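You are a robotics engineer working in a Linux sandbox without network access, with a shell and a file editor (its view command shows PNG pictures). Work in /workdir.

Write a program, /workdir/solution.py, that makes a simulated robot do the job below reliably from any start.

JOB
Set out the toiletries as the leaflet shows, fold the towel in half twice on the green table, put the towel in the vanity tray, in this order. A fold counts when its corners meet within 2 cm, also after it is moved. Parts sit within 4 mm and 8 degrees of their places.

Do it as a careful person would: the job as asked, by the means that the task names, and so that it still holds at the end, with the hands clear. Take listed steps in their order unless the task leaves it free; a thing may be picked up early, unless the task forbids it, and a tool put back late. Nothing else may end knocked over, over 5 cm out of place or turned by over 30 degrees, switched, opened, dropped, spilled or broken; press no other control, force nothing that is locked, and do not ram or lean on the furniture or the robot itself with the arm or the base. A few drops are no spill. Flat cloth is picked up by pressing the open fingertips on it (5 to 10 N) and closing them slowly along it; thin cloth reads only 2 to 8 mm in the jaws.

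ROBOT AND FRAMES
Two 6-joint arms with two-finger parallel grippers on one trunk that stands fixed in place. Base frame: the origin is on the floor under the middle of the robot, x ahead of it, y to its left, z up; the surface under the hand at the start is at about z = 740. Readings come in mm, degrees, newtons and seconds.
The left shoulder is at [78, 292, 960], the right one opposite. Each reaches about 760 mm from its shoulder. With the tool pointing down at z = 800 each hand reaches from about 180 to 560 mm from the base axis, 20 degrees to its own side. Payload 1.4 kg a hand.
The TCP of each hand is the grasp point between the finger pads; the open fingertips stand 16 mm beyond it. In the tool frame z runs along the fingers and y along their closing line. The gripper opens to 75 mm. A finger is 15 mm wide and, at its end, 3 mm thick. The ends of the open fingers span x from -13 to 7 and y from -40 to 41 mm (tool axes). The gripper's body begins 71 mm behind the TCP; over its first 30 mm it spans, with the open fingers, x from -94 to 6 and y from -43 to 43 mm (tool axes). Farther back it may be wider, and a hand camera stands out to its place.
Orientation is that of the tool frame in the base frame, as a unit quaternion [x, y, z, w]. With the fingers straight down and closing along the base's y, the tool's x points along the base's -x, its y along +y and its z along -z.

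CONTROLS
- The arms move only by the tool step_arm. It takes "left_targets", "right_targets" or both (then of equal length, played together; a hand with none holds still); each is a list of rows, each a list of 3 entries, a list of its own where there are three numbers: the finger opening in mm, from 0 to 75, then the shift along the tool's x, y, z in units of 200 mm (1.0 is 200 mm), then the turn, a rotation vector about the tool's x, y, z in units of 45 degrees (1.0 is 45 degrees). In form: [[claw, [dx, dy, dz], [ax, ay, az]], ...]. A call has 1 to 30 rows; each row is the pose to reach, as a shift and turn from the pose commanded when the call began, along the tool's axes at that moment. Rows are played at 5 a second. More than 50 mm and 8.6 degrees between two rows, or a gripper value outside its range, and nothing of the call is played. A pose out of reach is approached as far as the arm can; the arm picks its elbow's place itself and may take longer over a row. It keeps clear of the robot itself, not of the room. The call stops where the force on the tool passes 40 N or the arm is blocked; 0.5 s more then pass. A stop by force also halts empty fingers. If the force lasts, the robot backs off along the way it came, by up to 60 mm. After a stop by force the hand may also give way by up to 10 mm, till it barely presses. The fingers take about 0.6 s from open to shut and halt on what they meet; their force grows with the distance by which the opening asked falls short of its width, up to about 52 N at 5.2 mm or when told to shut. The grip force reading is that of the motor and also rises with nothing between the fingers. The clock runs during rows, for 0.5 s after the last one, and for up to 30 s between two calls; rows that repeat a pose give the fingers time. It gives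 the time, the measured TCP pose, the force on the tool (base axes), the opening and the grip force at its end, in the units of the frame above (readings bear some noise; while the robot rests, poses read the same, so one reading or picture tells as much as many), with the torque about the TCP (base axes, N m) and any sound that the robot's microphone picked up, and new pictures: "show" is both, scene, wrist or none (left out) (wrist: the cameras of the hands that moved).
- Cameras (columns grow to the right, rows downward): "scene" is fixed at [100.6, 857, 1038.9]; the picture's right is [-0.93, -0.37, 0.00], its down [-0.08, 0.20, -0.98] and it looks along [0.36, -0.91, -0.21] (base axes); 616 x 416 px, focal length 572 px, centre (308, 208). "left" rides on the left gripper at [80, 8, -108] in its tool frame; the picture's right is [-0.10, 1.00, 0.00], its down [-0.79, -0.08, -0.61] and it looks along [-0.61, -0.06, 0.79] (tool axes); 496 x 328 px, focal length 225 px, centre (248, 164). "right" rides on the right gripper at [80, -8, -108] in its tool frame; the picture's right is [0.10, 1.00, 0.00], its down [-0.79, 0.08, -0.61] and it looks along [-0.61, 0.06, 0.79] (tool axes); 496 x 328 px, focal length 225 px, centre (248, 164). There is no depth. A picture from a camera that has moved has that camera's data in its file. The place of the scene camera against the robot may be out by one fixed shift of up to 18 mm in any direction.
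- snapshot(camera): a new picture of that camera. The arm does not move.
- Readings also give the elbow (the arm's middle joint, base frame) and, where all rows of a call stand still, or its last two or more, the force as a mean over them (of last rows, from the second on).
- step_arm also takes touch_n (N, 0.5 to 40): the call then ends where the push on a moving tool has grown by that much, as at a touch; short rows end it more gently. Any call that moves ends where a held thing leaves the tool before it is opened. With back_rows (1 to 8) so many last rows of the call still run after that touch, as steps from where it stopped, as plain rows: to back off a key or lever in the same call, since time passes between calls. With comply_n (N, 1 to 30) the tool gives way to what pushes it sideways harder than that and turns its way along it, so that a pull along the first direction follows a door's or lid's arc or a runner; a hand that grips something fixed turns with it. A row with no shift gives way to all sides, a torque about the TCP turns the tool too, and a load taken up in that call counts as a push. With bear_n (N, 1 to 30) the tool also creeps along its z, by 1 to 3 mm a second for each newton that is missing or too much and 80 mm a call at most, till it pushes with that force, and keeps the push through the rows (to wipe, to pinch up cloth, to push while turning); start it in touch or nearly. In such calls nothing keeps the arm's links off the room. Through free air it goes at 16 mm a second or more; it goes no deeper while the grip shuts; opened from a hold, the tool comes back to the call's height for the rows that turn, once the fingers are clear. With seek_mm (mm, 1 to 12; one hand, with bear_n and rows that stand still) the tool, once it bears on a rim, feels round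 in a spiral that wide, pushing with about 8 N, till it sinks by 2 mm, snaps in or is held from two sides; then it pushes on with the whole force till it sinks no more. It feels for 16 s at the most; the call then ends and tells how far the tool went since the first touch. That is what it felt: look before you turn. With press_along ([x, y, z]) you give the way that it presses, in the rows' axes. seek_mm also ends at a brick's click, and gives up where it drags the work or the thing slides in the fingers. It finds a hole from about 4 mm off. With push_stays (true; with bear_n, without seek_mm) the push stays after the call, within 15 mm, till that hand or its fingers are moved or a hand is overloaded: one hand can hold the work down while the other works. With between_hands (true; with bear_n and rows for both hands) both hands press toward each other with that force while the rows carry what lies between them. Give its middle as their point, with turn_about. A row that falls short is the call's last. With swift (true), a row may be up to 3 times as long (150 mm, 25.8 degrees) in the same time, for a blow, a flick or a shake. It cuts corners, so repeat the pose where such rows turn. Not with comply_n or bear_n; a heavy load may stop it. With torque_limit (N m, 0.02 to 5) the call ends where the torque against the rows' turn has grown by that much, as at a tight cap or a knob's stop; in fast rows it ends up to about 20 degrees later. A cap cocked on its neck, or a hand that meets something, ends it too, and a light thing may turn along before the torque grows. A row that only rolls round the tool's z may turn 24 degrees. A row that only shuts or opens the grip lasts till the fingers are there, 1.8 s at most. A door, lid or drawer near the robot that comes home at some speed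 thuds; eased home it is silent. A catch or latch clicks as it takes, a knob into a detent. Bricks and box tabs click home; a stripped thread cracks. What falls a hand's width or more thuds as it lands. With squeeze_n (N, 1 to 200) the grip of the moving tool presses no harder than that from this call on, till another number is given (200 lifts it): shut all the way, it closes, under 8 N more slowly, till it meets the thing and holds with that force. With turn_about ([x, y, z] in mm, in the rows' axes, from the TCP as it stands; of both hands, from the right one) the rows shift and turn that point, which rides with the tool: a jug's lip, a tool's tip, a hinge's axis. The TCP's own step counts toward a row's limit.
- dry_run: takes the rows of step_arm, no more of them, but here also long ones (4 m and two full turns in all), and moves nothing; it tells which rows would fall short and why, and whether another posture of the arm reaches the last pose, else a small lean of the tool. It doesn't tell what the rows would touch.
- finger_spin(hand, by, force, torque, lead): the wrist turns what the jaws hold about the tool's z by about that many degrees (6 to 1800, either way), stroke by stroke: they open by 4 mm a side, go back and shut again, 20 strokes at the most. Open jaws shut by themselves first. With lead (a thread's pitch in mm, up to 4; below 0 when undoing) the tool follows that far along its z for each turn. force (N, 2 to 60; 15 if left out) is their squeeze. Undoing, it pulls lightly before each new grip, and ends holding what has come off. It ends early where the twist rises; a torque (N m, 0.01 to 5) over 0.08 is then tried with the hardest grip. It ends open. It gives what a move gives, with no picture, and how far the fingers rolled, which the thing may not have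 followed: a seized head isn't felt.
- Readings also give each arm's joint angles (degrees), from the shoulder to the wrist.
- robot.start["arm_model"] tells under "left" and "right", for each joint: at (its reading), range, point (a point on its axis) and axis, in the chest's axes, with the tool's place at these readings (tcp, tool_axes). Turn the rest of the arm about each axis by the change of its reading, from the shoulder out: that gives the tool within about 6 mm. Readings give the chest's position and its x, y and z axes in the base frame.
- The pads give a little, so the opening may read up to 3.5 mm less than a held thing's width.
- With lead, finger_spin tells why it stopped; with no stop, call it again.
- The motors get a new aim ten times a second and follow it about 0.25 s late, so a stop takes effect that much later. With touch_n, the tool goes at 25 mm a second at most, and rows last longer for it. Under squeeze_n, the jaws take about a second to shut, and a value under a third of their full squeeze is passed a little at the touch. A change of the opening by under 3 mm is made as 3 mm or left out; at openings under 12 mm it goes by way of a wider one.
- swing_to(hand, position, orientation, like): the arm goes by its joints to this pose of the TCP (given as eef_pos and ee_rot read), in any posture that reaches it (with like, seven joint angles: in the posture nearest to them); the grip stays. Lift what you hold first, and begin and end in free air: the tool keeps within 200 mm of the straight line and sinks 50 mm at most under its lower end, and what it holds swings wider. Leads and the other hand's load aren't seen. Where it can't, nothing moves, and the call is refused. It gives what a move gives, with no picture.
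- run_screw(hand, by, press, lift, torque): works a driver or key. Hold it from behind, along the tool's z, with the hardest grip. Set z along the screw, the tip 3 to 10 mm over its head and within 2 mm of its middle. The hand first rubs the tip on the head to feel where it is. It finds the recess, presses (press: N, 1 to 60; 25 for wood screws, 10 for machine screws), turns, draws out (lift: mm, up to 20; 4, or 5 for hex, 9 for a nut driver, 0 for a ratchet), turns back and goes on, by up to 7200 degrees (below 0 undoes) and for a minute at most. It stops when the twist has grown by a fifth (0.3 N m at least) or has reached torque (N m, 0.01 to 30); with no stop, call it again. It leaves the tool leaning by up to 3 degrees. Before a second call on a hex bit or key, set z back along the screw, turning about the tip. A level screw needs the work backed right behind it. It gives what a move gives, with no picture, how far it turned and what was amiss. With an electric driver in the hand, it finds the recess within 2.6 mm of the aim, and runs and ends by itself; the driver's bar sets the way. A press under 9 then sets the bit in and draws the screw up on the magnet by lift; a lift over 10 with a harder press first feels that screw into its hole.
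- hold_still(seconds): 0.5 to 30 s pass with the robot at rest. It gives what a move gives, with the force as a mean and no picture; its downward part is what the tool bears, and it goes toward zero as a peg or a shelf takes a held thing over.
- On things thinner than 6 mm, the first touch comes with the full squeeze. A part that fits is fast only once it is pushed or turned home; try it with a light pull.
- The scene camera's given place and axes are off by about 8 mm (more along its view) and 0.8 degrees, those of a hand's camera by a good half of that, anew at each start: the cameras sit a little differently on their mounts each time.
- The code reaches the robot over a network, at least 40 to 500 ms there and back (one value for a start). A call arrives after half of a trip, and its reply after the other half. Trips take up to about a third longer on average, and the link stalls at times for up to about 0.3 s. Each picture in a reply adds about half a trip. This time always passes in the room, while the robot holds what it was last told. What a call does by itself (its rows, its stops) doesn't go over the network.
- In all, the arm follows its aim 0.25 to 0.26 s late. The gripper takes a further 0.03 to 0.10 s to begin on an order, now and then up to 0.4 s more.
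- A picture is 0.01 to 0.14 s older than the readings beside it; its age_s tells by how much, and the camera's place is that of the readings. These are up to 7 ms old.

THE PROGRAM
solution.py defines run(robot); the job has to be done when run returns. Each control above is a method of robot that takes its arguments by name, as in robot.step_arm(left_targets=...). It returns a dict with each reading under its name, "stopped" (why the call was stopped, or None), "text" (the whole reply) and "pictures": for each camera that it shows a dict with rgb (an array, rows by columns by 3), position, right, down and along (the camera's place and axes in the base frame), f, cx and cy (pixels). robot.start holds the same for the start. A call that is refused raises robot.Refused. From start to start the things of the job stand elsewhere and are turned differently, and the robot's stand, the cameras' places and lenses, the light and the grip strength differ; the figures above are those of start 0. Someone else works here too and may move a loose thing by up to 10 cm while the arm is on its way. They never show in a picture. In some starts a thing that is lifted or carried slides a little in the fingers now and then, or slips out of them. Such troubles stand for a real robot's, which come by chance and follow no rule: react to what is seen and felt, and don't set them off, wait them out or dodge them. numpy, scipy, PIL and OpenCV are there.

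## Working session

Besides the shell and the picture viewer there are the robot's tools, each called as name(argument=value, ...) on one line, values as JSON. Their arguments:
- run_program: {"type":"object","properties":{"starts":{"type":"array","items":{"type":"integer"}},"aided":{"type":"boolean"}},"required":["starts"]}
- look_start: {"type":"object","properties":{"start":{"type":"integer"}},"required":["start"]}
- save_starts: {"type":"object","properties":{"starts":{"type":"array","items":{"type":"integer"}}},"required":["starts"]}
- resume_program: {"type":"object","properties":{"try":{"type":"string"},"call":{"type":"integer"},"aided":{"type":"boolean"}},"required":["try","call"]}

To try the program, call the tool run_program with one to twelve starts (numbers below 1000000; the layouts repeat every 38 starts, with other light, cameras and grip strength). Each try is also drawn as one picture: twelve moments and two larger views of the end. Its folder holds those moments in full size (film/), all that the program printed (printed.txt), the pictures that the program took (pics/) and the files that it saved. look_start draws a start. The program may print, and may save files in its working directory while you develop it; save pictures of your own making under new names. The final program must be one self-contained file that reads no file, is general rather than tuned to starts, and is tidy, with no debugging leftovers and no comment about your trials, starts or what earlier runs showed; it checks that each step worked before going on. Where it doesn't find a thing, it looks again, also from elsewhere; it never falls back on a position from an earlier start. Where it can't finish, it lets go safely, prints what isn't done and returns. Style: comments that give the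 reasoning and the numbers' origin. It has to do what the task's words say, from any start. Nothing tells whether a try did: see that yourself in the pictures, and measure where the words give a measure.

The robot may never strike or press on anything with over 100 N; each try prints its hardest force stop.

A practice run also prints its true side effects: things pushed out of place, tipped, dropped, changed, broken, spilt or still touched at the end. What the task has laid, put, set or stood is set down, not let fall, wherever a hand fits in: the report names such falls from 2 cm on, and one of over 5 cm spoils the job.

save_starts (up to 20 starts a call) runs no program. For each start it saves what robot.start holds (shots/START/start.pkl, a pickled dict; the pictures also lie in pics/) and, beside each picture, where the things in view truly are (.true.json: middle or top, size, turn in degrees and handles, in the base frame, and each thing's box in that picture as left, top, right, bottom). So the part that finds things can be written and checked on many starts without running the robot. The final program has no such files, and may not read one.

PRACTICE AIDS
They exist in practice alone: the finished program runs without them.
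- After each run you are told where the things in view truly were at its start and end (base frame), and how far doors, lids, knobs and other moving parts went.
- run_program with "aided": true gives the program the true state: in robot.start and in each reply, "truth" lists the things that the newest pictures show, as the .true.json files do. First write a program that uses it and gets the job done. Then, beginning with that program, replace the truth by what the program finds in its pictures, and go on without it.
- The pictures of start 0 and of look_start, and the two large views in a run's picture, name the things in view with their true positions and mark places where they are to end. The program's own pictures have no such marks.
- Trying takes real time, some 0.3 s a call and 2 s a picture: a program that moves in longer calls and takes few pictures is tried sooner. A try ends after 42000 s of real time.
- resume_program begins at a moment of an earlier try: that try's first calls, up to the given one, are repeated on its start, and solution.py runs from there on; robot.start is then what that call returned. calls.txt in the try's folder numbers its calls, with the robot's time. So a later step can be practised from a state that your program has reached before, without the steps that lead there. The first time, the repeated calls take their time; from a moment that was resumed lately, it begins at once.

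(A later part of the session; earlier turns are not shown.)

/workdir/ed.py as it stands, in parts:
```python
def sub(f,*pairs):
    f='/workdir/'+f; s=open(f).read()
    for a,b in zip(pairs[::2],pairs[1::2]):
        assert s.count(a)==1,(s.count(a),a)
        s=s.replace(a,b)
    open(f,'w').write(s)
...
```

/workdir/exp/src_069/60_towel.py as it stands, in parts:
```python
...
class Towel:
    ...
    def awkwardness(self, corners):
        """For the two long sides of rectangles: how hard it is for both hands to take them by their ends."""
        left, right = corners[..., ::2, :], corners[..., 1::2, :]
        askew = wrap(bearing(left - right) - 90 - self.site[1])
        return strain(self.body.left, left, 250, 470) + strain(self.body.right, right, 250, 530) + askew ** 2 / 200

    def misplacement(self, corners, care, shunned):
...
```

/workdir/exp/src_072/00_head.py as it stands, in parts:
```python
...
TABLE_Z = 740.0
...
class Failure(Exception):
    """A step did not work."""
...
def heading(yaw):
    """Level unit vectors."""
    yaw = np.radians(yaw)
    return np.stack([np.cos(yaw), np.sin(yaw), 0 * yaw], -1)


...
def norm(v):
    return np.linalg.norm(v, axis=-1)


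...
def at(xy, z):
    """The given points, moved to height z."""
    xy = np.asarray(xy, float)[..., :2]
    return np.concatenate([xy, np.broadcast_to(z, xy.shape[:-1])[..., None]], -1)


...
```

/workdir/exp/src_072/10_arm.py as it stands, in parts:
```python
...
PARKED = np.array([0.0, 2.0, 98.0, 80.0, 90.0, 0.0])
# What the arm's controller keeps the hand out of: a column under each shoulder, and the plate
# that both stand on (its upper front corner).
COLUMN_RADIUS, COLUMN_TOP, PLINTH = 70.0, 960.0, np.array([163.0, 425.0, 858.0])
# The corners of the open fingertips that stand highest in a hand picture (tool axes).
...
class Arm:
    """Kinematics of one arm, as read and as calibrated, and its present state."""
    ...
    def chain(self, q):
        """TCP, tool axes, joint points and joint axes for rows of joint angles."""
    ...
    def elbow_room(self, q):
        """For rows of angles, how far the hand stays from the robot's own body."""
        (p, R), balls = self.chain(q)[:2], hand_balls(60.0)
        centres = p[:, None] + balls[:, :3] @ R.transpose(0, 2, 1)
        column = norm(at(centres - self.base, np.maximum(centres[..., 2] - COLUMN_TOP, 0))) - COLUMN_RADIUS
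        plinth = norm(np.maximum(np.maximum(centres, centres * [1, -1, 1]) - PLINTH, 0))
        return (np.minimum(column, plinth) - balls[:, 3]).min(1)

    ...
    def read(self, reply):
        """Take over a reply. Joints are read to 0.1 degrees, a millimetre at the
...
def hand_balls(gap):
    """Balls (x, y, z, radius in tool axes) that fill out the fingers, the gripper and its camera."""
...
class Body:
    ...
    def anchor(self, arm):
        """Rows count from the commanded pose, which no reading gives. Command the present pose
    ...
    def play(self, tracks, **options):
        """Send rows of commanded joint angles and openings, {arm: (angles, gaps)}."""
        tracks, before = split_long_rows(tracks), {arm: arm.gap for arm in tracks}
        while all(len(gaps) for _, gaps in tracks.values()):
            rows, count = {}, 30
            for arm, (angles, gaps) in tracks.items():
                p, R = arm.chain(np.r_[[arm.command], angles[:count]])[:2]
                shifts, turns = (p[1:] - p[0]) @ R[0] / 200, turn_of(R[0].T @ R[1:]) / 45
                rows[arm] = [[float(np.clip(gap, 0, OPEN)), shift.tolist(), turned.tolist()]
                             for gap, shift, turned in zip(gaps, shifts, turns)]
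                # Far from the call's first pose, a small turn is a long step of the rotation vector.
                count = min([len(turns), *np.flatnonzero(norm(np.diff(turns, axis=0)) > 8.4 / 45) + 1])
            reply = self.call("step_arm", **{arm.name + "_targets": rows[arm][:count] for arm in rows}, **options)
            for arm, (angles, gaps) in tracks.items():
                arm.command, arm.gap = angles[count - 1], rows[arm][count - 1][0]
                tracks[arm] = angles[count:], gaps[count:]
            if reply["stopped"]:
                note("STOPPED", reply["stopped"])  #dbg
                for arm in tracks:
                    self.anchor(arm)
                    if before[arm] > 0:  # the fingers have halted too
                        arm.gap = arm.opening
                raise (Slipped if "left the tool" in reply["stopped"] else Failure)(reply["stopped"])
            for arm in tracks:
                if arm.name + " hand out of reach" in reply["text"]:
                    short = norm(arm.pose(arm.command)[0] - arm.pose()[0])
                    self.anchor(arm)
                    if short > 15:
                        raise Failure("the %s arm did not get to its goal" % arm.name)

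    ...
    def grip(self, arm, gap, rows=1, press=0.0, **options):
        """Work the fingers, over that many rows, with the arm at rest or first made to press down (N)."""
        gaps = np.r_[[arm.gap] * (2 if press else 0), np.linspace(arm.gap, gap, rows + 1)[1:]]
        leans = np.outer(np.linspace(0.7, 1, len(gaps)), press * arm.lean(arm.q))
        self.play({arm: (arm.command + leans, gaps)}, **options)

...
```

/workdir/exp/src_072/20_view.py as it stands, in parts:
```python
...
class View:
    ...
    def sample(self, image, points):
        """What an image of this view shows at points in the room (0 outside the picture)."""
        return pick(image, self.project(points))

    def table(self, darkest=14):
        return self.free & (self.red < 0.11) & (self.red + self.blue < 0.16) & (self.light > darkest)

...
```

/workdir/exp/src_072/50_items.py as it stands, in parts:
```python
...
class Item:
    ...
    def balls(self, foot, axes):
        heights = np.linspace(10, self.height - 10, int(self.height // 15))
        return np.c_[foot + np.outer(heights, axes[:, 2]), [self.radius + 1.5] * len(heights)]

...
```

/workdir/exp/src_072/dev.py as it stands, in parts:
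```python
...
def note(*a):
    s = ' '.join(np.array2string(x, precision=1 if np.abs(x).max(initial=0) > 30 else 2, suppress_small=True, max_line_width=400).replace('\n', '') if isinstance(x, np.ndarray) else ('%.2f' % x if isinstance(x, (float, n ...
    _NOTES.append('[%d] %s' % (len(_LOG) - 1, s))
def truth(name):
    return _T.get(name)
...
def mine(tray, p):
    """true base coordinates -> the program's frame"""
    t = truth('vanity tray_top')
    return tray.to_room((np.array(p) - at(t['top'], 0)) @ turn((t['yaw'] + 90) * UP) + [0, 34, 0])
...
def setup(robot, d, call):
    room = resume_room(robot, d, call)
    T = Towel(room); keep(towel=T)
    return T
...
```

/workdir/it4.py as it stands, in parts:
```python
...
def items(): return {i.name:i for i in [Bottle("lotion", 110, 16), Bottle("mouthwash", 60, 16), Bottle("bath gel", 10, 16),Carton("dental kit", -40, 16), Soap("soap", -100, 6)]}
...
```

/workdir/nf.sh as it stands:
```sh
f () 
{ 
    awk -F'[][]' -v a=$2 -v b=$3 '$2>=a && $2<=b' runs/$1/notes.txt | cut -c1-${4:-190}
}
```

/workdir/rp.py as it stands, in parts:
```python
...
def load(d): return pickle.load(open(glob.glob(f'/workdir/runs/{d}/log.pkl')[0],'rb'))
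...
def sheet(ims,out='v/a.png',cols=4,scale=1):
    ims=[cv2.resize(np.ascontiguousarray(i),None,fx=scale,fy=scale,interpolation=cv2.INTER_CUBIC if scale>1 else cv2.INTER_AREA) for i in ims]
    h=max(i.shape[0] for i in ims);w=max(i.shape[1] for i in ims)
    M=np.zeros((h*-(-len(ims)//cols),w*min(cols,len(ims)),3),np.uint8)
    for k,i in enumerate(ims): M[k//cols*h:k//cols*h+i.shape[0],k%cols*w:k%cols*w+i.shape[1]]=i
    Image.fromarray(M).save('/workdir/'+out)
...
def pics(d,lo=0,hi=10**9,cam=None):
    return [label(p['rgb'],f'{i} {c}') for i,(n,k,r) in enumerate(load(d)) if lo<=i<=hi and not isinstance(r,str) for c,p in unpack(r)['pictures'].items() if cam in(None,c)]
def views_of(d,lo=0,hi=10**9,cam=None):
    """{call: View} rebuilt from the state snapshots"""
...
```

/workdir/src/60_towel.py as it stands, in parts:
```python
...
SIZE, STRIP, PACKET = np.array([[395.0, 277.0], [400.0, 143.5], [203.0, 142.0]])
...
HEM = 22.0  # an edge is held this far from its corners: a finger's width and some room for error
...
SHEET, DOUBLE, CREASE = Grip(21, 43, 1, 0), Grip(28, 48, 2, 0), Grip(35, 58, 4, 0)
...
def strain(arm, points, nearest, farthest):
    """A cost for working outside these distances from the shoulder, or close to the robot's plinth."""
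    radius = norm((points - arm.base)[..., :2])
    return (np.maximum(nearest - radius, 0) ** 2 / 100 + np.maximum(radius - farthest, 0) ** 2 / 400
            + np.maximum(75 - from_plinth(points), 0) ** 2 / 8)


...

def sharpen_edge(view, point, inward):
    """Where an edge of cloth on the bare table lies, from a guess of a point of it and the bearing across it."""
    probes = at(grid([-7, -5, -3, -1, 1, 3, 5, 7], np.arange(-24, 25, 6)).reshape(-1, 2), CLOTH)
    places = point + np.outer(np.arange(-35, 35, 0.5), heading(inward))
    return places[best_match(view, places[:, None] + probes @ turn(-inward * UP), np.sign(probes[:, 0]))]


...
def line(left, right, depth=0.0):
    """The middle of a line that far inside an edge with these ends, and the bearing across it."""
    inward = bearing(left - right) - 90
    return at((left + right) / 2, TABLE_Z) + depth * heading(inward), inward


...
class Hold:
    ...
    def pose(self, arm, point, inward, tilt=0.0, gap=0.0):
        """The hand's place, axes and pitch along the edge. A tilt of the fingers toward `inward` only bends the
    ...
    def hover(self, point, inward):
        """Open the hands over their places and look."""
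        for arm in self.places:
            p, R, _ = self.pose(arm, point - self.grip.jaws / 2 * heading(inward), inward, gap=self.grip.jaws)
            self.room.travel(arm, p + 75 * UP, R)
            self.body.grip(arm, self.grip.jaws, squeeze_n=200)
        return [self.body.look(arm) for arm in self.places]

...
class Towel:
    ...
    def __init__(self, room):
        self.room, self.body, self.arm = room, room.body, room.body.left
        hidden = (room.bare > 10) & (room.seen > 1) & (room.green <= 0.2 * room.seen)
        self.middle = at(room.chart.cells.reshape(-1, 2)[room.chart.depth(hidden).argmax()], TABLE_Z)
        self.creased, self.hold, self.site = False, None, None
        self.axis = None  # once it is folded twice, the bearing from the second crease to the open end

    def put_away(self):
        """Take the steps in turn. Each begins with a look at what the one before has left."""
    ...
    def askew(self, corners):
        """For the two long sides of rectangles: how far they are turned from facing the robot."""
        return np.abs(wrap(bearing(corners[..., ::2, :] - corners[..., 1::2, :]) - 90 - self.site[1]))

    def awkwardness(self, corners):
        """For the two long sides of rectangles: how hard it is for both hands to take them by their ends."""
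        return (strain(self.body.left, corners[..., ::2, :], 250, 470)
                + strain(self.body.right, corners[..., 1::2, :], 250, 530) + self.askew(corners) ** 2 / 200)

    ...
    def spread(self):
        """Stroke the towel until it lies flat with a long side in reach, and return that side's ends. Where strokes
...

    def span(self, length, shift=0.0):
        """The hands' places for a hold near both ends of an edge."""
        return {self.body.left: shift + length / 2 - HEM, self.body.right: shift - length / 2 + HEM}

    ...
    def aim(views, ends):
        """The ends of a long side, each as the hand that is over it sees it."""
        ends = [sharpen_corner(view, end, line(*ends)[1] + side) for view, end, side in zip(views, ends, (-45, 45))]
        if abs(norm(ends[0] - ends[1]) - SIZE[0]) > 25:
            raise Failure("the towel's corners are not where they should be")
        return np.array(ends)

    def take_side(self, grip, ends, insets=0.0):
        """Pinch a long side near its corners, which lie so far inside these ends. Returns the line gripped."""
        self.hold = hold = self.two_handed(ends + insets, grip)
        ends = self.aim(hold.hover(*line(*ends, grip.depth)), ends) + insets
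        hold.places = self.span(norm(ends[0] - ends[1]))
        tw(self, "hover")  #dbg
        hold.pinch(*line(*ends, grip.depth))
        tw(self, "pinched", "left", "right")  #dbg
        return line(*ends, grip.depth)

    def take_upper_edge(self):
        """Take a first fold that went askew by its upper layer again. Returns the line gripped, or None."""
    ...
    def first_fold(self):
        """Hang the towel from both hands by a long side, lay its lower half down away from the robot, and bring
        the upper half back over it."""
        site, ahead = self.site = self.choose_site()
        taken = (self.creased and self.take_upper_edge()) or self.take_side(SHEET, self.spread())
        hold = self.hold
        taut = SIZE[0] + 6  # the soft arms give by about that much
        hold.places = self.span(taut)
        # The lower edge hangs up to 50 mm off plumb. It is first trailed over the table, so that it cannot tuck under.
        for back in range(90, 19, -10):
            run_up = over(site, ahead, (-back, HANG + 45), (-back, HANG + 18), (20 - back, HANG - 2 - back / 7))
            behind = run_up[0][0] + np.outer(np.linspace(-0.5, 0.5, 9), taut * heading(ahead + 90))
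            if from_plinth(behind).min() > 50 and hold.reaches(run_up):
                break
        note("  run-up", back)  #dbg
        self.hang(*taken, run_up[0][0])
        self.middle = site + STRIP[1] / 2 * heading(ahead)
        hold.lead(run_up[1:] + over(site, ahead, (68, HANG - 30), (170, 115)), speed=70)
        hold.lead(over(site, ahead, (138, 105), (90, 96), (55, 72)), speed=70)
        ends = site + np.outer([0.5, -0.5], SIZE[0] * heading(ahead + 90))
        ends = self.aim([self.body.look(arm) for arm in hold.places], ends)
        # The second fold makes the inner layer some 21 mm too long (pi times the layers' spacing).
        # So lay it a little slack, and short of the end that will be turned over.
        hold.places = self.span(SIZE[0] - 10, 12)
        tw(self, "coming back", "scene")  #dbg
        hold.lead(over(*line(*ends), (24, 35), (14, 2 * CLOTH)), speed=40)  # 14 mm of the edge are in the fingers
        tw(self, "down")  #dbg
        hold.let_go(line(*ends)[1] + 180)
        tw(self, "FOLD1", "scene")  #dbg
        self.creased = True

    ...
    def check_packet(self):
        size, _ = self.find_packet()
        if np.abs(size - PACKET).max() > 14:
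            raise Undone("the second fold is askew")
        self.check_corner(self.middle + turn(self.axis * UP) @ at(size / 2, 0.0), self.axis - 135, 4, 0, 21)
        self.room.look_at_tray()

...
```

```bash
cd /workdir && source nf.sh; f 074_start1081 374 400 220; echo; f 074_start1078 363 404 160 | grep -v " led "; echo; f 074_start1075 384 397 160 | grep -v " led "; python3 - <<'E'
from rp import *
L=load('074_start1083'); snaps=pickle.load(open('runs/074_start1083/state.pkl','rb'))[0]
for i in (583,584,585,586,587):
    r=L[i][2]; print(i,L[i][0],{k:len(v) for k,v in L[i][1].items() if 'targets' in k},r['time_s'],r['left_eef_pos'],r['right_eef_pos'],r['right_elbow'],r['right_joint angles'])
    print('   left cmd-q',snaps[i][0]['command']-snaps[i][0]['q'],'right',snaps[i][1]['command']-snaps[i][1]['q'])
print(L[584][2]['text'][:400])
E
grep -h "out of reach" runs/0[67]*/notes.txt | sed -E 's/.*step_arm //; s/out of reach.*\(row [0-9]+: //; s/; short by.*//' | sort | uniq -c
```

```text
[374] shot 3 cover 1.00 [[505. 500. 748.] [529. 104. 743.] [253.  94. 743.] [229. 488. 743.]] 1.00
[374] misses [[ 4.77  2.44] [ 2.15 10.71]] plain [391.4 389.2] 1 tired 0
[374] stroke [ 3.2  0.   0.1  0.   0.  -4.7 60. ] lack 4.33
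[374] SPREAD [[229.5 496.3 745.5] [239.8 101.5 745.5]]
[382]   corner left [222.7 493.9 742.8] -41.10 [0.88 1.  ]
[382]   corner right [250.5  92.1 742.8] 49.10 [0.88 1.  ]
[382] hover [[236,175,8],[259,-221,3],[-17,-231,3],[-40,163,3]]   D []
[385]   pinch left [ 3.02 -3.55  2.72] gap 2.40 [-2.5 -1.6  9.7] pitch 0 felt -1.79
[385]   pinch right [2.67 4.82 2.09] gap 3.40 [-2.9 -1.6  6.1] pitch 0 felt 1.45
[387] pinched [[236,175,8],[258,-221,3],[-4,-220,16],[-17,159,18]] tips [[-21,144,6],[3,-204,6]] D []
[387]   run-up 50
[388]   led left [-2.85 -3.36  0.16] [0 0 0] gap 2.40
[388]   led right [-0.41  3.13 -3.63] [0 0 8] gap 3.20
[389]    >> step_arm right hand out of reach, approached as far as the arm can: row 13 (row 13: the arm would meet the other arm; short by 20.0 mm and 3.0 degrees)
[390] REFUSED swing_to it found no way there; nothing moved
[390] anchor refused it found no way there; nothing moved
[390] FAILED 0 the right arm did not get to its goal
[391]    >> step_arm left hand out of reach, approached as far as the arm can: row 1 (row 1: the arm would meet the other arm; short by 29.0 mm and 2.0 degrees)
[393]    >> step_arm left hand out of reach, approached as far as the arm can: row 3 (row 3: the arm would meet the other arm; short by 5.0 mm and 0.0 degrees)
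[395]    >> step_arm right hand out of reach, approached as far as the arm can: row 1 (row 1: the arm would meet the other arm; short by 45.0 mm and 4.0 degrees)
[396] REFUSED swing_to it found no way there; nothing moved
[396] anchor refused it found no way there; nothing moved
[398] site [269.3 325.3 740. ] 0 [-145.  400.  740.] 7.69 7.69

[363]   corner left [287.  335.5 742.8] -31.70 [0.65 1.  ]
[363]   corner right [420.8 -49.8 742.8] 65.70 [0.89 1.  ]
[363] hover [[225,160,10],[360,-212,7],[99,-306,3],[-12,61,3]]   D []
[366]   pinch left [ 4.62 -0.2  -0.9 ] gap 3.60 [-3.1 -0.9  5.8] pitch 0 felt -1.68
[366]   pinch right [4.65 3.07 4.71] gap 2.70 [-4.3 -1.6  6.6] pitch 0 felt 1.01
[368] pinched [[222,160,9],[358,-214,7],[120,-291,15],[3,53,1]] tips [[-3,67,3],[115,-273,8]] D []
[368]   run-up 90
[372] hanging [[-92,207,65],[-69,-188,42],[-91,-195,311],[-92,166,307]] tips [[-91,176,313],[-88,-178,314]] D [41, 23]
[378]   corner left [318.6 463.9 742.8] -47.40 [0.86 1.  ]
[378]   corner right [305.   62.6 742.8] 42.60 [0.88 1.  ]
[379] coming back [[2,201,3],[-12,-195,3],[55,-195,82],[56,164,68]] tips [[56,177,74],[56,-176,80]] D [65, 67]
[380] down [[0,200,3],[-13,-194,3],[0,-172,21],[14,175,8]] tips [[12,189,14],[0,-151,20]] D [29, 26]
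[383] FOLD1 [[1,201,3],[-12,-194,3],[-16,-177,11],[8,177,8]]   D [25, 17]
[396] shot 3 cover 0.51 [[323. 457. 743.] [310.  62. 743.] [306.  79. 751.] [330. 433. 748.]] 0.52
[396]   widths [143.9 142.2]
[396] strip [[1,201,3],[-12,-194,3],[-16,-177,11],[8,177,8]]   D [25, 17]
[399]   corner left [317.  464.4 742.8] -47.70 [0.86 1.  ]
[399]   inset 2 [ 9.39 -4.25  0.  ] True
[402]   corner left [307.7  63.3 742.8] 40.90 [0.8 1. ]
[402]   inset 2 [3.73 8.91 0.  ] True

[386] FOLD2 [[6,200,4],[-6,-12,20],[-8,-14,14],[-3,-3,6]]   D [16]
[397] shot 3 cover 0.24 [[324. 453. 744.] [318. 441. 764.] [316. 439. 758.] [321. 450. 750.]] 0.25
[397] packet [-132.9  580.9  740. ] 90.00 [187.8 140.5]
[397] FAILED 2 the second fold is askew
[397] site [317.9 252.5 740. ] 0 [-195.  480.  740.] 1.01 1.01
      5 left hand joint 4 at its end (1 is at the shoulder)
      3 left hand the arm would meet the other arm
      3 left hand the arm would meet the robot's body
      1 right hand joint 4 at its end (1 is at the shoulder)
      2 right hand the arm would meet the other arm
      5 right hand the arm would meet the robot's bodyTraceback (most recent call last):
  File "<stdin>", line 4, in <module>
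KeyError: 'time_s'
```

```bash
cd /workdir && python3 - <<'E'
from rp import *
for d,cs in (('074_start1083',(582,584,585,586,587)),('074_start1081',(388,389,391,392,393,395))):
  L=load(d); snaps=pickle.load(open(f'runs/{d}/state.pkl','rb'))[0]
  for i in cs:
    r=L[i][2]; print(i,L[i][0],{k:len(v) for k,v in L[i][1].items() if 'targets' in k},r['time_s'],r['left_eef_pos'],r['right_eef_pos'],r['left_joint angles'],r['right_joint angles'])
    print('   left cmd-q',snaps[i][0]['command']-snaps[i][0]['q'],'right',snaps[i][1]['command']-snaps[i][1]['q'])
ims=[cv2.resize(i,None,fx=2,fy=2,interpolation=cv2.INTER_CUBIC)[:500,150:850] for i in pics('074_start1078',399,399)+pics('074_start1078',361,361)+pics('074_start1078',367,367)]+[cv2.imread('runs/074_start1075/shot0397.png')[...,::-1]]+pics('074_start1075',386,386)+[cv2.imread('runs/074_start1083/shot0574.png')[...,::-1]]
sheet(ims,cols=3,scale=0.85)
E
grep -l "out of reach" runs/0[67]*/notes.txt
```

```text
582 hold_still {} 988.0 [42.8, 544.4, 829.8] [221.5, 260.8, 829.4] [-101.1, 15.4, 0.0, 124.5, 42.5, 85.2, 21.6] [65.1, 66.4, 0.0, 43.1, 49.1, 44.7, -66.6]
   left cmd-q [ 0.15  0.49  0.32 -0.24  0.19  0.24] right [ 0.03  0.13 -0.84  0.25 -0.67 -0.53]
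584 step_arm {'left_targets': 12, 'right_targets': 12} 990.9 [36.6, 544.6, 783.0] [211.7, 262.9, 781.4] [-102.6, 23.0, 0.0, 127.5, 32.2, 84.8, 20.5] [67.3, 58.7, 0.0, 72.5, 12.4, 52.4, -44.9]
   left cmd-q [ 0.01  5.68  1.96 -7.37 -0.22 -0.09] right [0. 0. 0. 0. 0. 0.]
585 swing_to {} 991.9 [36.6, 544.5, 783.0] [212.2, 262.7, 781.4] [-102.6, 23.0, 0.0, 127.5, 32.2, 84.8, 20.5] [67.3, 58.7, 0.0, 72.5, 12.4, 52.4, -45.0]
   left cmd-q [ -0.1    9.23   3.42 -12.41  -0.3   -0.09] right [ 0.11  2.43  0.73 -3.18  0.07  0.1 ]
586 step_arm {'left_targets': 7, 'right_targets': 7} 994.1 [36.8, 545.5, 834.0] [213.5, 260.7, 798.9] [-102.3, 15.9, 0.0, 122.8, 44.4, 85.1, 20.5] [67.1, 56.8, 0.0, 71.6, 15.9, 52.3, -45.0]
   left cmd-q [  0.26   7.3    5.98 -14.1    0.38  -0.09] right [-0.26  4.63  4.47 -9.91 -0.37  0.12]
587 step_arm {'left_targets': 5, 'right_targets': 5} 995.9 [35.4, 545.8, 897.6] [211.4, 262.0, 862.3] [-102.7, 9.3, 0.0, 114.7, 59.1, 84.9, 20.4] [67.3, 51.6, 0.0, 66.2, 26.7, 52.3, -45.0]
   left cmd-q [-0.03  1.46  4.24 -6.85 -0.4   0.06] right [ 0.29  0.58  5.47 -7.67 -0.17  0.14]
388 step_arm {'left_targets': 10, 'right_targets': 10} 704.9 [289.4, 474.3, 915.3] [303.5, 138.0, 909.9] [-45.9, 8.0, 0.0, 111.1, 57.8, 86.6, 50.2] [66.8, 61.1, 0.0, 29.1, 80.0, 100.3, -29.6]
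   left cmd-q [ 27.05  10.51  19.19 -24.86  24.54  28.95] right [-18.43  20.37  -6.33   2.56 -22.53 -11.4 ]
389 step_arm {'left_targets': 17, 'right_targets': 17} 708.8 [238.4, 492.5, 1071.5] [242.4, 147.7, 1067.4] [-66.9, -4.8, 0.0, 93.0, 80.1, 65.3, 29.2] [83.4, 45.7, 0.0, 33.5, 79.3, 135.6, -20.6]
   left cmd-q [-6.12  2.52 -2.44  2.74 -2.94 -7.99] right [0. 0. 0. 0. 0. 0.]
391 step_arm {'left_targets': 30, 'right_targets': 30} 710.8 [238.4, 492.5, 1071.4] [245.4, 147.7, 1067.8] [-67.0, -4.8, 0.0, 93.0, 80.1, 65.3, 29.2] [83.2, 45.4, 0.0, 34.3, 78.4, 136.3, -20.5]
   left cmd-q [0. 0. 0. 0. 0. 0.] right [-20.36  14.08   7.37 -49.67   6.91 -33.45]
392 swing_to {} 711.9 [237.5, 490.3, 1071.0] [245.5, 147.7, 1067.9] [-66.9, -4.8, 0.0, 93.0, 80.7, 65.5, 29.3] [83.2, 45.4, 0.0, 34.3, 78.4, 136.3, -20.5]
   left cmd-q [ -0.12 -22.45 -48.89  70.82  -0.12  -0.1 ] right [-20.35  14.09   7.37 -49.66   6.91 -33.45]
393 step_arm {'left_targets': 26} 713.5 [237.3, 488.0, 1050.4] [245.5, 147.7, 1067.9] [-66.8, -5.8, 0.0, 98.7, 76.6, 65.5, 29.3] [83.2, 45.4, 0.0, 34.3, 78.4, 136.3, -20.5]
   left cmd-q [0. 0. 0. 0. 0. 0.] right [-20.35  14.09   7.37 -49.66   6.91 -33.45]
395 step_arm {'right_targets': 30} 715.7 [236.3, 487.8, 1049.9] [244.9, 145.9, 1068.3] [-66.8, -5.8, 0.0, 98.8, 76.8, 65.5, 29.3] [83.3, 45.4, 0.0, 34.2, 79.0, 136.5, -20.5]
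   left cmd-q [ 0.11 -0.02 -0.08 -0.17 -0.06  0.01] right [0. 0. 0. 0. 0. 0.]
runs/069_start1013/notes.txt
runs/069_start1045/notes.txt
runs/069_start1060/notes.txt
runs/070_start1035/notes.txt
runs/074_start1081/notes.txt
runs/074_start1083/notes.txt
```

View /workdir/v/a.png

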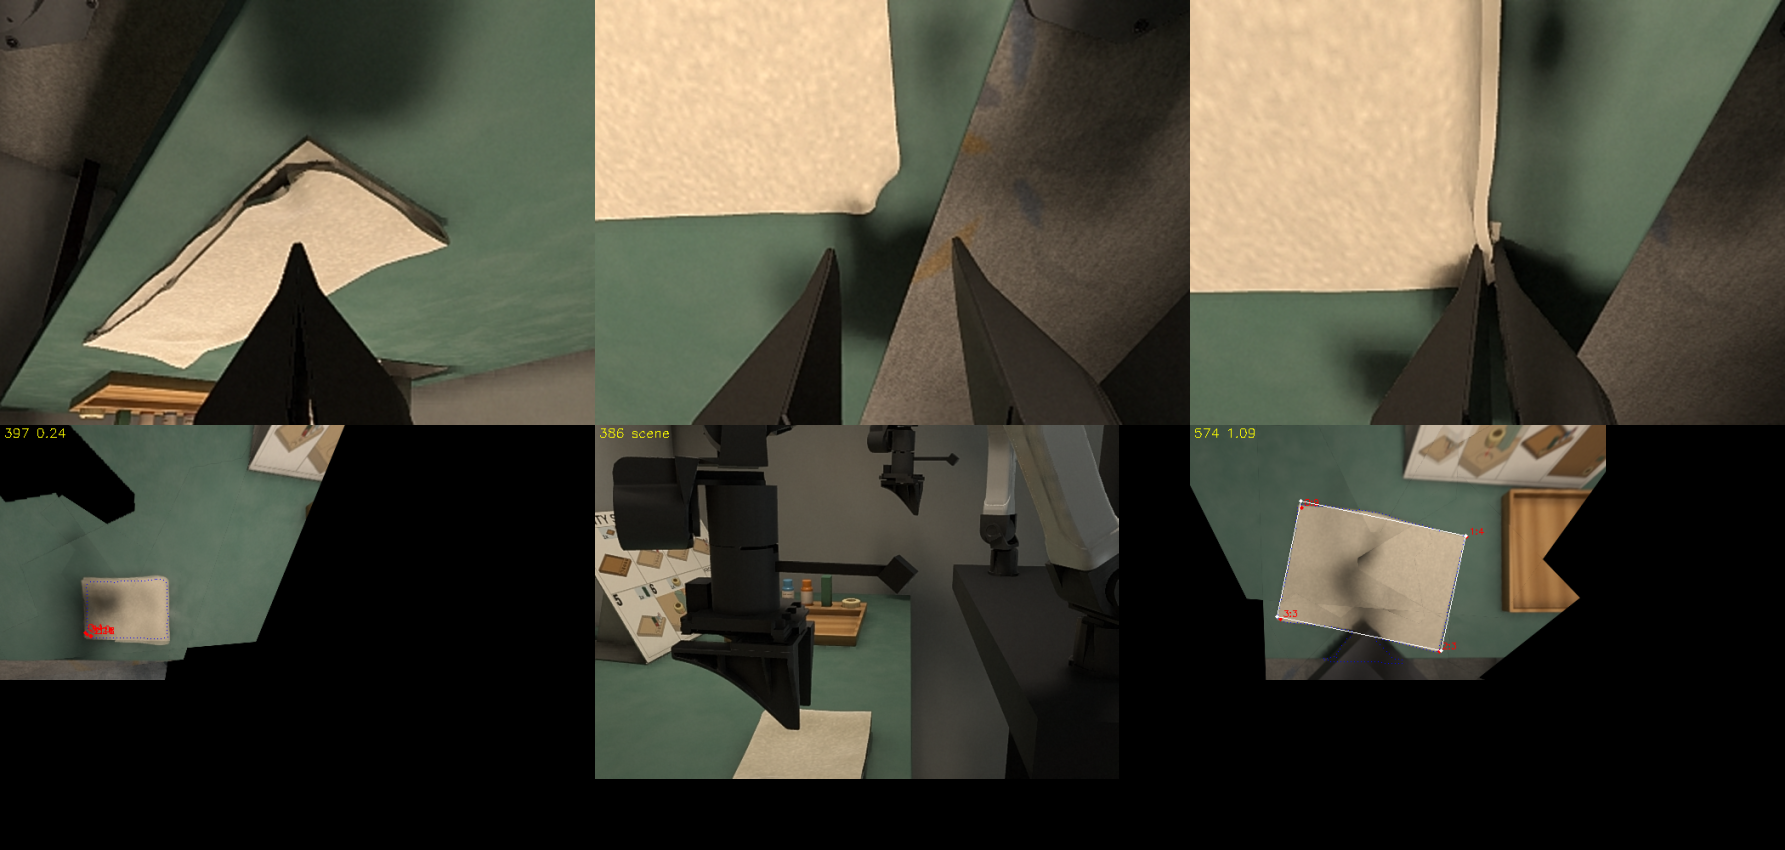

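```bash
cd /workdir && cat > mo8.py <<'E'
from rp import *
import re
def measures(a,q):
    p,R,J,_=a.chain(q); other=a.base*[1,-1,1]
    fore=np.linspace(J[:,2],J[:,3],8).transpose(1,0,2)
    pl=lambda c:norm(np.maximum(np.maximum(c,c*[1,-1,1])-PLINTH,0))
    b=hand_balls(60.); c=p[:,None]+b[:,:3]@R.transpose(0,2,1)
    return np.c_[pl(fore).min(1),pl(J[:,3]),pl(J[:,4]),a.elbow_room(q),norm((fore-other)[...,:2]).min(1),norm((J[:,4]-other)[:,:2]),(norm((c-other)[...,:2])-b[:,3]).min(1)]
allm=[]
for d in sorted(glob.glob('runs/069_*')+glob.glob('runs/07*')):
    snaps=pickle.load(open(d+'/state.pkl','rb'))[0]; bad={}
    for l in open(d+'/notes.txt'):
        m=re.match(r'\[(\d+)\].*step_arm (\w+) hand out of reach.*would meet the (.*?);',l)
        if m: bad[int(m[1])]=m[2],m[3]
    for k in (0,1):
        a=Arm.__new__(Arm); a.__dict__.update(snaps[max(snaps)][k])
        calls=np.array(sorted(snaps)); M=measures(a,np.array([snaps[i][k]['q'] for i in calls]))
        for i,(n,w) in bad.items():
            if n==a.name: print(d[5:],i,n,w,snaps[i][k]['q'].round(),M[calls==i][0].round())
        ok=np.array([all(abs(i-j)>8 for j in bad) for i in calls])
        allm.append(np.c_[M,np.full(len(M),k),np.full(len(M),int(d[-4:])),calls][ok])
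M=np.concatenate(allm)
for j in range(7):
    o=np.argsort(M[:,j]); print(j,np.sort(M[:,j])[[0,1,2,5,10,30,100,300]].round(),M[o[:3],7:].astype(int).tolist())
E
python3 mo8.py
```

```text
069_start1013 406 left other arm [-42. -18.  99.  82.  92.  45.] [352. 454. 402. 140. 559. 771. 611.]
069_start1045 408 left robot's body [-113.   17.  144.   21.   85.   23.] [168. 168. 141.  12. 693. 857. 706.]
069_start1060 372 left robot's body [-113.   16.  145.   18.   85.   25.] [166. 166. 141.   6. 688. 854. 707.]
070_start1035 393 left robot's body [-50.   7. 147.  24.  86.  47.] [178. 178. 137.  -5. 640. 813. 637.]
074_start1081 391 left other arm [-67.  -5.  93.  80.  65.  29.] [365. 443. 396. 181. 598. 878. 699.]
074_start1081 393 left other arm [-67.  -6.  99.  77.  65.  29.] [365. 423. 376. 169. 594. 877. 696.]
074_start1081 389 right other arm [ 83.  46.  33.  79. 136. -21.] [286. 391. 337. 184. 172. 117.  44.]
074_start1081 395 right other arm [ 83.  45.  34.  79. 137. -21.] [287. 390. 336. 186. 173. 118.  44.]
074_start1083 584 right robot's body [ 67.  59.  72.  12.  52. -45.] [145. 145. 138.   3. 246. 232. 112.]
074_start1083 613 right robot's body [ 67.  59.  73.  12.  53. -45.] [144. 144. 136.   1. 245. 230. 110.]
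074_start1083 642 right robot's body [ 67.  59.  73.  13.  52. -45.] [144. 144. 136.   2. 247. 232. 112.]
074_start1083 672 right robot's body [ 67.  59.  72.  13.  52. -45.] [146. 146. 138.   3. 246. 232. 112.]
074_start1083 702 right robot's body [ 67.  63.  62.  25.  48. -54.] [160. 160. 147.   6. 243. 235. 112.]
0 [119. 119. 121. 122. 127. 146. 165. 180.] [[1, 1022, 803], [1, 1060, 388], [0, 1045, 101]]
1 [119. 119. 121. 122. 127. 146. 165. 181.] [[1, 1022, 803], [1, 1060, 388], [0, 1045, 101]]
2 [ 95. 104. 105. 114. 119. 131. 147. 163.] [[1, 1066, 396], [1, 1066, 397], [1, 1028, 464]]
3 [-4. -0. -0.  8.  9. 12. 15. 25.] [[1, 1022, 804], [1, 1035, 1232], [1, 1035, 1231]]
4 [185. 185. 188. 189. 198. 209. 225. 250.] [[1, 1012, 430], [1, 1012, 431], [1, 1081, 627]]
5 [123. 123. 125. 128. 162. 185. 204. 237.] [[1, 1012, 430], [1, 1012, 431], [1, 1081, 627]]
6 [ 56.  57.  59.  61.  85. 111. 131. 161.] [[1, 1012, 430], [1, 1012, 431], [1, 1081, 627]]
```

```bash
cd /workdir && cat > mo9.py <<'E'
from rp import *
import re
from multiprocessing import Pool
def one(d):
    out=[]; L=open(f'runs/{d}/notes.txt').read().splitlines(); last=[]
    for l in L:
        m=re.match(r'\[(\d+)\]   corner (\w+) \[(.*?)\] (\S+) ',l)
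        if m: last.append((int(m[1]),m[2],np.array(m[3].split(),float),float(m[4])))
        m=re.match(r'\[(\d+)\] (hover|coming back) ',l)
        if m:
            for i,cam,c,inw in last[-2:]:
                v=list(views_of(d,i-3,i,cam).values())[-1]
                pts=c+np.outer(np.arange(0.5,30),heading(inw))
                bare=v.sample(v.table(4),pts); out.append((d,i,cam,m[2],bare.sum(),(bare*np.arange(0.5,30)).max(),v.sample(v.free,pts[:15]).mean()))
    return out
ds=[d[5:] for r in ('069','070','071','072','073','074') for d in sorted(glob.glob(f'runs/{r}_start*'))]
R=sum(Pool(2).map(one,ds),[])
for w in ('hover','coming back'):
    A=np.array([r[4:] for r in R if r[3]==w]); print(w,len(A),np.percentile(A,[5,50,90,97],axis=0).T)
for r in R:
    if r[4]>4.5: print(*r[:4],np.array(r[4:]))
E
python3 mo9.py
```

```text
hover 170 [[ 0.54  2.17  3.83 13.58]
 [ 0.27  1.5   2.85 12.5 ]
 [ 1.    1.    1.    1.  ]]
coming back 148 [[0.81 2.24 3.82 4.6 ]
 [0.4  1.5  2.85 3.5 ]
 [1.   1.   1.   1.  ]]
069_start1012 423 left hover [4.87 3.93 1.  ]
069_start1024 348 left hover [13.75 12.5   1.  ]
069_start1026 2337 left hover [18.75 17.5   1.  ]
069_start1060 387 left coming back [5.72 4.5  1.  ]
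070_start1029 351 left hover [5.63 4.5  1.  ]
070_start1029 1023 left hover [13.95 12.5   1.  ]
070_start1031 306 left hover [13.58 12.5   1.  ]
071_start1042 446 right coming back [4.89 3.98 1.  ]
072_start1052 494 left hover [4.5 3.5 1. ]
072_start1061 360 left hover [16.17 15.5   1.  ]
072_start1061 375 left coming back [4.65 3.5  1.  ]
073_start1062 1533 right coming back [6.  5.5 1. ]
073_start1064 403 left coming back [4.54 3.5  1.  ]
073_start1067 371 right coming back [4.83 3.73 1.  ]
073_start1068 481 left hover [11.66 10.5   1.  ]
073_start1069 1185 right hover [4.55 3.5  1.  ]
073_start1072 418 left hover [7.59 6.5  1.  ]
073_start1072 418 right hover [5.53 4.5  1.  ]
074_start1065 388 left hover [15.3 14.5  1. ]
074_start1078 363 left hover [13.58 12.5   1.  ]
```

```bash
cd /workdir && cp -r src exp/src_074 && python3 - <<'E'
from ed import *
sub('src/10_arm.py',
'''            for arm in tracks:
                if arm.name + " hand out of reach" in reply["text"]:
                    short = norm(arm.pose(arm.command)[0] - arm.pose()[0])
                    self.anchor(arm)
                    if short > 15:
                        raise Failure("the %s arm did not get to its goal" % arm.name)
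''',
'''            if "hand out of reach" in reply["text"]:  # that ends the call for both hands
                short = max(norm(arm.pose(arm.command)[0] - arm.pose()[0]) for arm in tracks)
                for arm in tracks:
                    self.anchor(arm)
                if short > 15:
                    raise Failure("an arm did not get to its goal")
''',
'''# What the arm's controller keeps the hand out of: a column under each shoulder, and the plate
# that both stand on (its upper front corner).
COLUMN_RADIUS, COLUMN_TOP, PLINTH = 70.0, 960.0, np.array([163.0, 425.0, 858.0])''',
'''# What the arm's controller keeps the hand out of: the column under its shoulder, the plate that both
# columns stand on (its upper front corner), and the other upper arm (a radius about that shoulder).
COLUMN_RADIUS, COLUMN_TOP, PLINTH, UPPER_ARM = 70.0, 960.0, np.array([163.0, 425.0, 858.0]), 55.0''',
'''        return (np.minimum(column, plinth) - balls[:, 3]).min(1)''',
'''        other = norm((centres * [1, -1, 1] - self.base)[..., :2]) - UPPER_ARM
        return (np.minimum.reduce([column, plinth, other]) - balls[:, 3]).min(1)''')
sub('src/60_towel.py',
'''def sharpen_edge(view, point, inward):''',
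'''def missing_tip(view, corner, inward):
    """How much of a corner's diagonal is tucked under. Any corner looks blunt by up to 6 mm."""
    missing = view.sample(view.table(4), corner + np.outer(np.arange(0.5, 25), heading(inward))).sum()
    return missing * (missing > 8)


def sharpen_edge(view, point, inward):''',
'''        self.axis = None  # once''',
'''        self.spurned = []  # places where a side could not be taken
        self.tucks = 0.0, 0.0  # how much was tucked under at the two corners that are held
        self.axis = None  # once''',
'''        return (strain(self.body.left, corners[..., ::2, :], 250, 470)
                + strain(self.body.right, corners[..., 1::2, :], 250, 530) + self.askew(corners) ** 2 / 200)''',
'''        left, right = corners[..., ::2, :], corners[..., 1::2, :]
        cost = strain(self.body.left, left, 250, 470) + strain(self.body.right, right, 250, 530)
        cost += sum(np.maximum(50 - norm((left + right) / 2 - place), 0) for place in self.spurned)
        return cost + self.askew(corners) ** 2 / 200''',
'''    def span(self, length, shift=0.0):
        """The hands' places for a hold near both ends of an edge."""
        return {self.body.left: shift + length / 2 - HEM, self.body.right: shift - length / 2 + HEM}''',
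'''    def span(self, length, shift=0.0, tucks=(0.0, 0.0)):
        """The hands' places for a hold near both ends of an edge. A tucked tip is left free, so that it falls out."""
        left, right = length / 2 - HEM - np.array(tucks)
        return {self.body.left: shift + left, self.body.right: shift - right}''',
'''        ends = self.aim(hold.hover(*line(*ends, grip.depth)), ends) + insets
        hold.places = self.span(norm(ends[0] - ends[1]))
''',
'''        views = hold.hover(*line(*ends, grip.depth))
        ends = self.aim(views, ends) + insets
        self.tucks = [missing_tip(view, end, line(*ends)[1] + side) for view, end, side in zip(views, ends, (-45, 45))]
        note("  tucks", np.array(self.tucks))  #dbg
        hold.places = self.span(norm(ends[0] - ends[1]), 0, self.tucks)
''',
'''        taken = (self.creased and self.take_upper_edge()) or self.take_side(SHEET, self.spread())
''',
'''        taken = self.creased and self.take_upper_edge()
        if not taken:
            ends = self.spread()
            self.spurned.append(ends.mean(0))
            taken = self.take_side(SHEET, ends)
            self.spurned.pop()
''',
'hold.places = self.span(taut)','hold.places = self.span(taut, 0, self.tucks)',
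'self.span(SIZE[0] - 10, 12)','self.span(SIZE[0] - 10, 12, self.tucks)',
'''        if np.abs(size - PACKET).max() > 14:
''',
'''        if (size > PACKET + 13).any() or (size < PACKET - 24).any():  # a half that overshoots makes it larger
''')
E
cat > exp/e_dog.py <<'E'
def run(robot):
    import json
    d, call = json.load(open('/workdir/exp/res.json'))[str(round(robot.start['time_s']))]
    T = setup(robot, d, call)
    T.middle = at(mine(T.room.tray, truth('towel')['centre']), TABLE_Z)
    T.put_away()
    note('DONE')
E
python3 - <<'E'
from rp import *
import re,json
out={}
for d,c in (('074_start1078',363),('074_start1065',388),('072_start1061',360),('070_start1031',306),('069_start1024',348),('074_start1083',583),('074_start1081',382)):
    i=max(int(m[1]) for m in re.finditer(r'\[(\d+)\] SPREAD',open(f'runs/{d}/notes.txt').read()) if int(m[1])<c)-1
    t=load(d)[i][2]['time_s']; print(d,i,load(d)[i][0],t)
    for k in (-1,0,1): out[str(round(t)+k)]=d,i
json.dump(out,open('exp/res.json','w'))
E
python3 build.py exp/e_dog.py; ls exp | tail -5; awk 'length>120 && !/#dbg$/' src/[0-9]*.py
```

```text
towel_v5.txt
towel_v6.txt
towel_v7.txt
towel_v8.txt
towel_v9.txtTraceback (most recent call last):
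  File "<stdin>", line 6, in <module>
KeyError: 'time_s'
```

```bash
cd /workdir && ls && wc -l src/*.py && cat build.py && cat exp/e_dog.py
```

```text
an1.py
an10.py
an10b.py
an11.py
an12.py
an13.py
an14.py
an15.py
an16.py
an17.py
an18.py
an19.py
an2.py
an3.py
an4.py
an5.py
an6.py
an7.py
an8.py
an9.py
both.py
build.py
cases.pkl
ck0.py
col0.py
col1.py
col2.py
col3.pkl
col3.py
col4.py
col5.py
col6.pkl
col6.py
col7.py
dr0.py
ed.py
exp
fr0.pkl
fr0.py
fr1.py
fr2.py
it0.py
it1.py
it2.py
it3.py
it4.pkl
it4.py
it5.py
it6.py
it7.py
it8.py
it9.py
judge.py
kin.py
ks.py
lay.py
mk30.py
mo0.py
mo1.py
mo2.py
mo3.py
mo4.py
mo5.py
mo6.py
mo7.py
mo8.py
mo9.py
mont.py
nf.sh
ov.sh
pics
pl0.py
pl1.py
pl2.py
pl3.py
pl4.py
rg0.py
rg1.py
rm0.py
rp.py
runs
rw0.py
shots
shots.py
si0.py
si1.py
solution.py
sp.sh
src
st0.py
start0
summ.py
t1.py
t2.py
tip0.py
tip1.py
tn0.py
tr0.py
tr1.pkl
tr1.py
tr2.pkl
tr2.py
tr3.py
tr4.py
v
   101 src/00_head.py
   322 src/10_arm.py
    86 src/20_view.py
   289 src/30_tray.py
   208 src/40_room.py
   172 src/50_items.py
   379 src/55_setout.py
   746 src/60_towel.py
    27 src/70_run.py
   162 src/dev.py
  2492 total
"""build.py [exp file] | build.py final"""
import sys,glob
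arg=sys.argv[1] if len(sys.argv)>1 else None
src=''.join(open(f).read() for f in sorted(glob.glob('/workdir/src/[0-9]*.py')))
if arg=='final':
    src=''.join(l for l in src.splitlines(True) if not l.rstrip().endswith('#dbg')).rstrip()+'\n'
else:
    if arg: src+=open(arg).read()
    src+=open('/workdir/src/dev.py').read()
compile(src,'solution.py','exec')
open('/workdir/solution.py','w').write(src)
def run(robot):
    import json
    d, call = json.load(open('/workdir/exp/res.json'))[str(round(robot.start['time_s']))]
    T = setup(robot, d, call)
    T.middle = at(mine(T.room.tray, truth('towel')['centre']), TABLE_Z)
    T.put_away()
    note('DONE')
```

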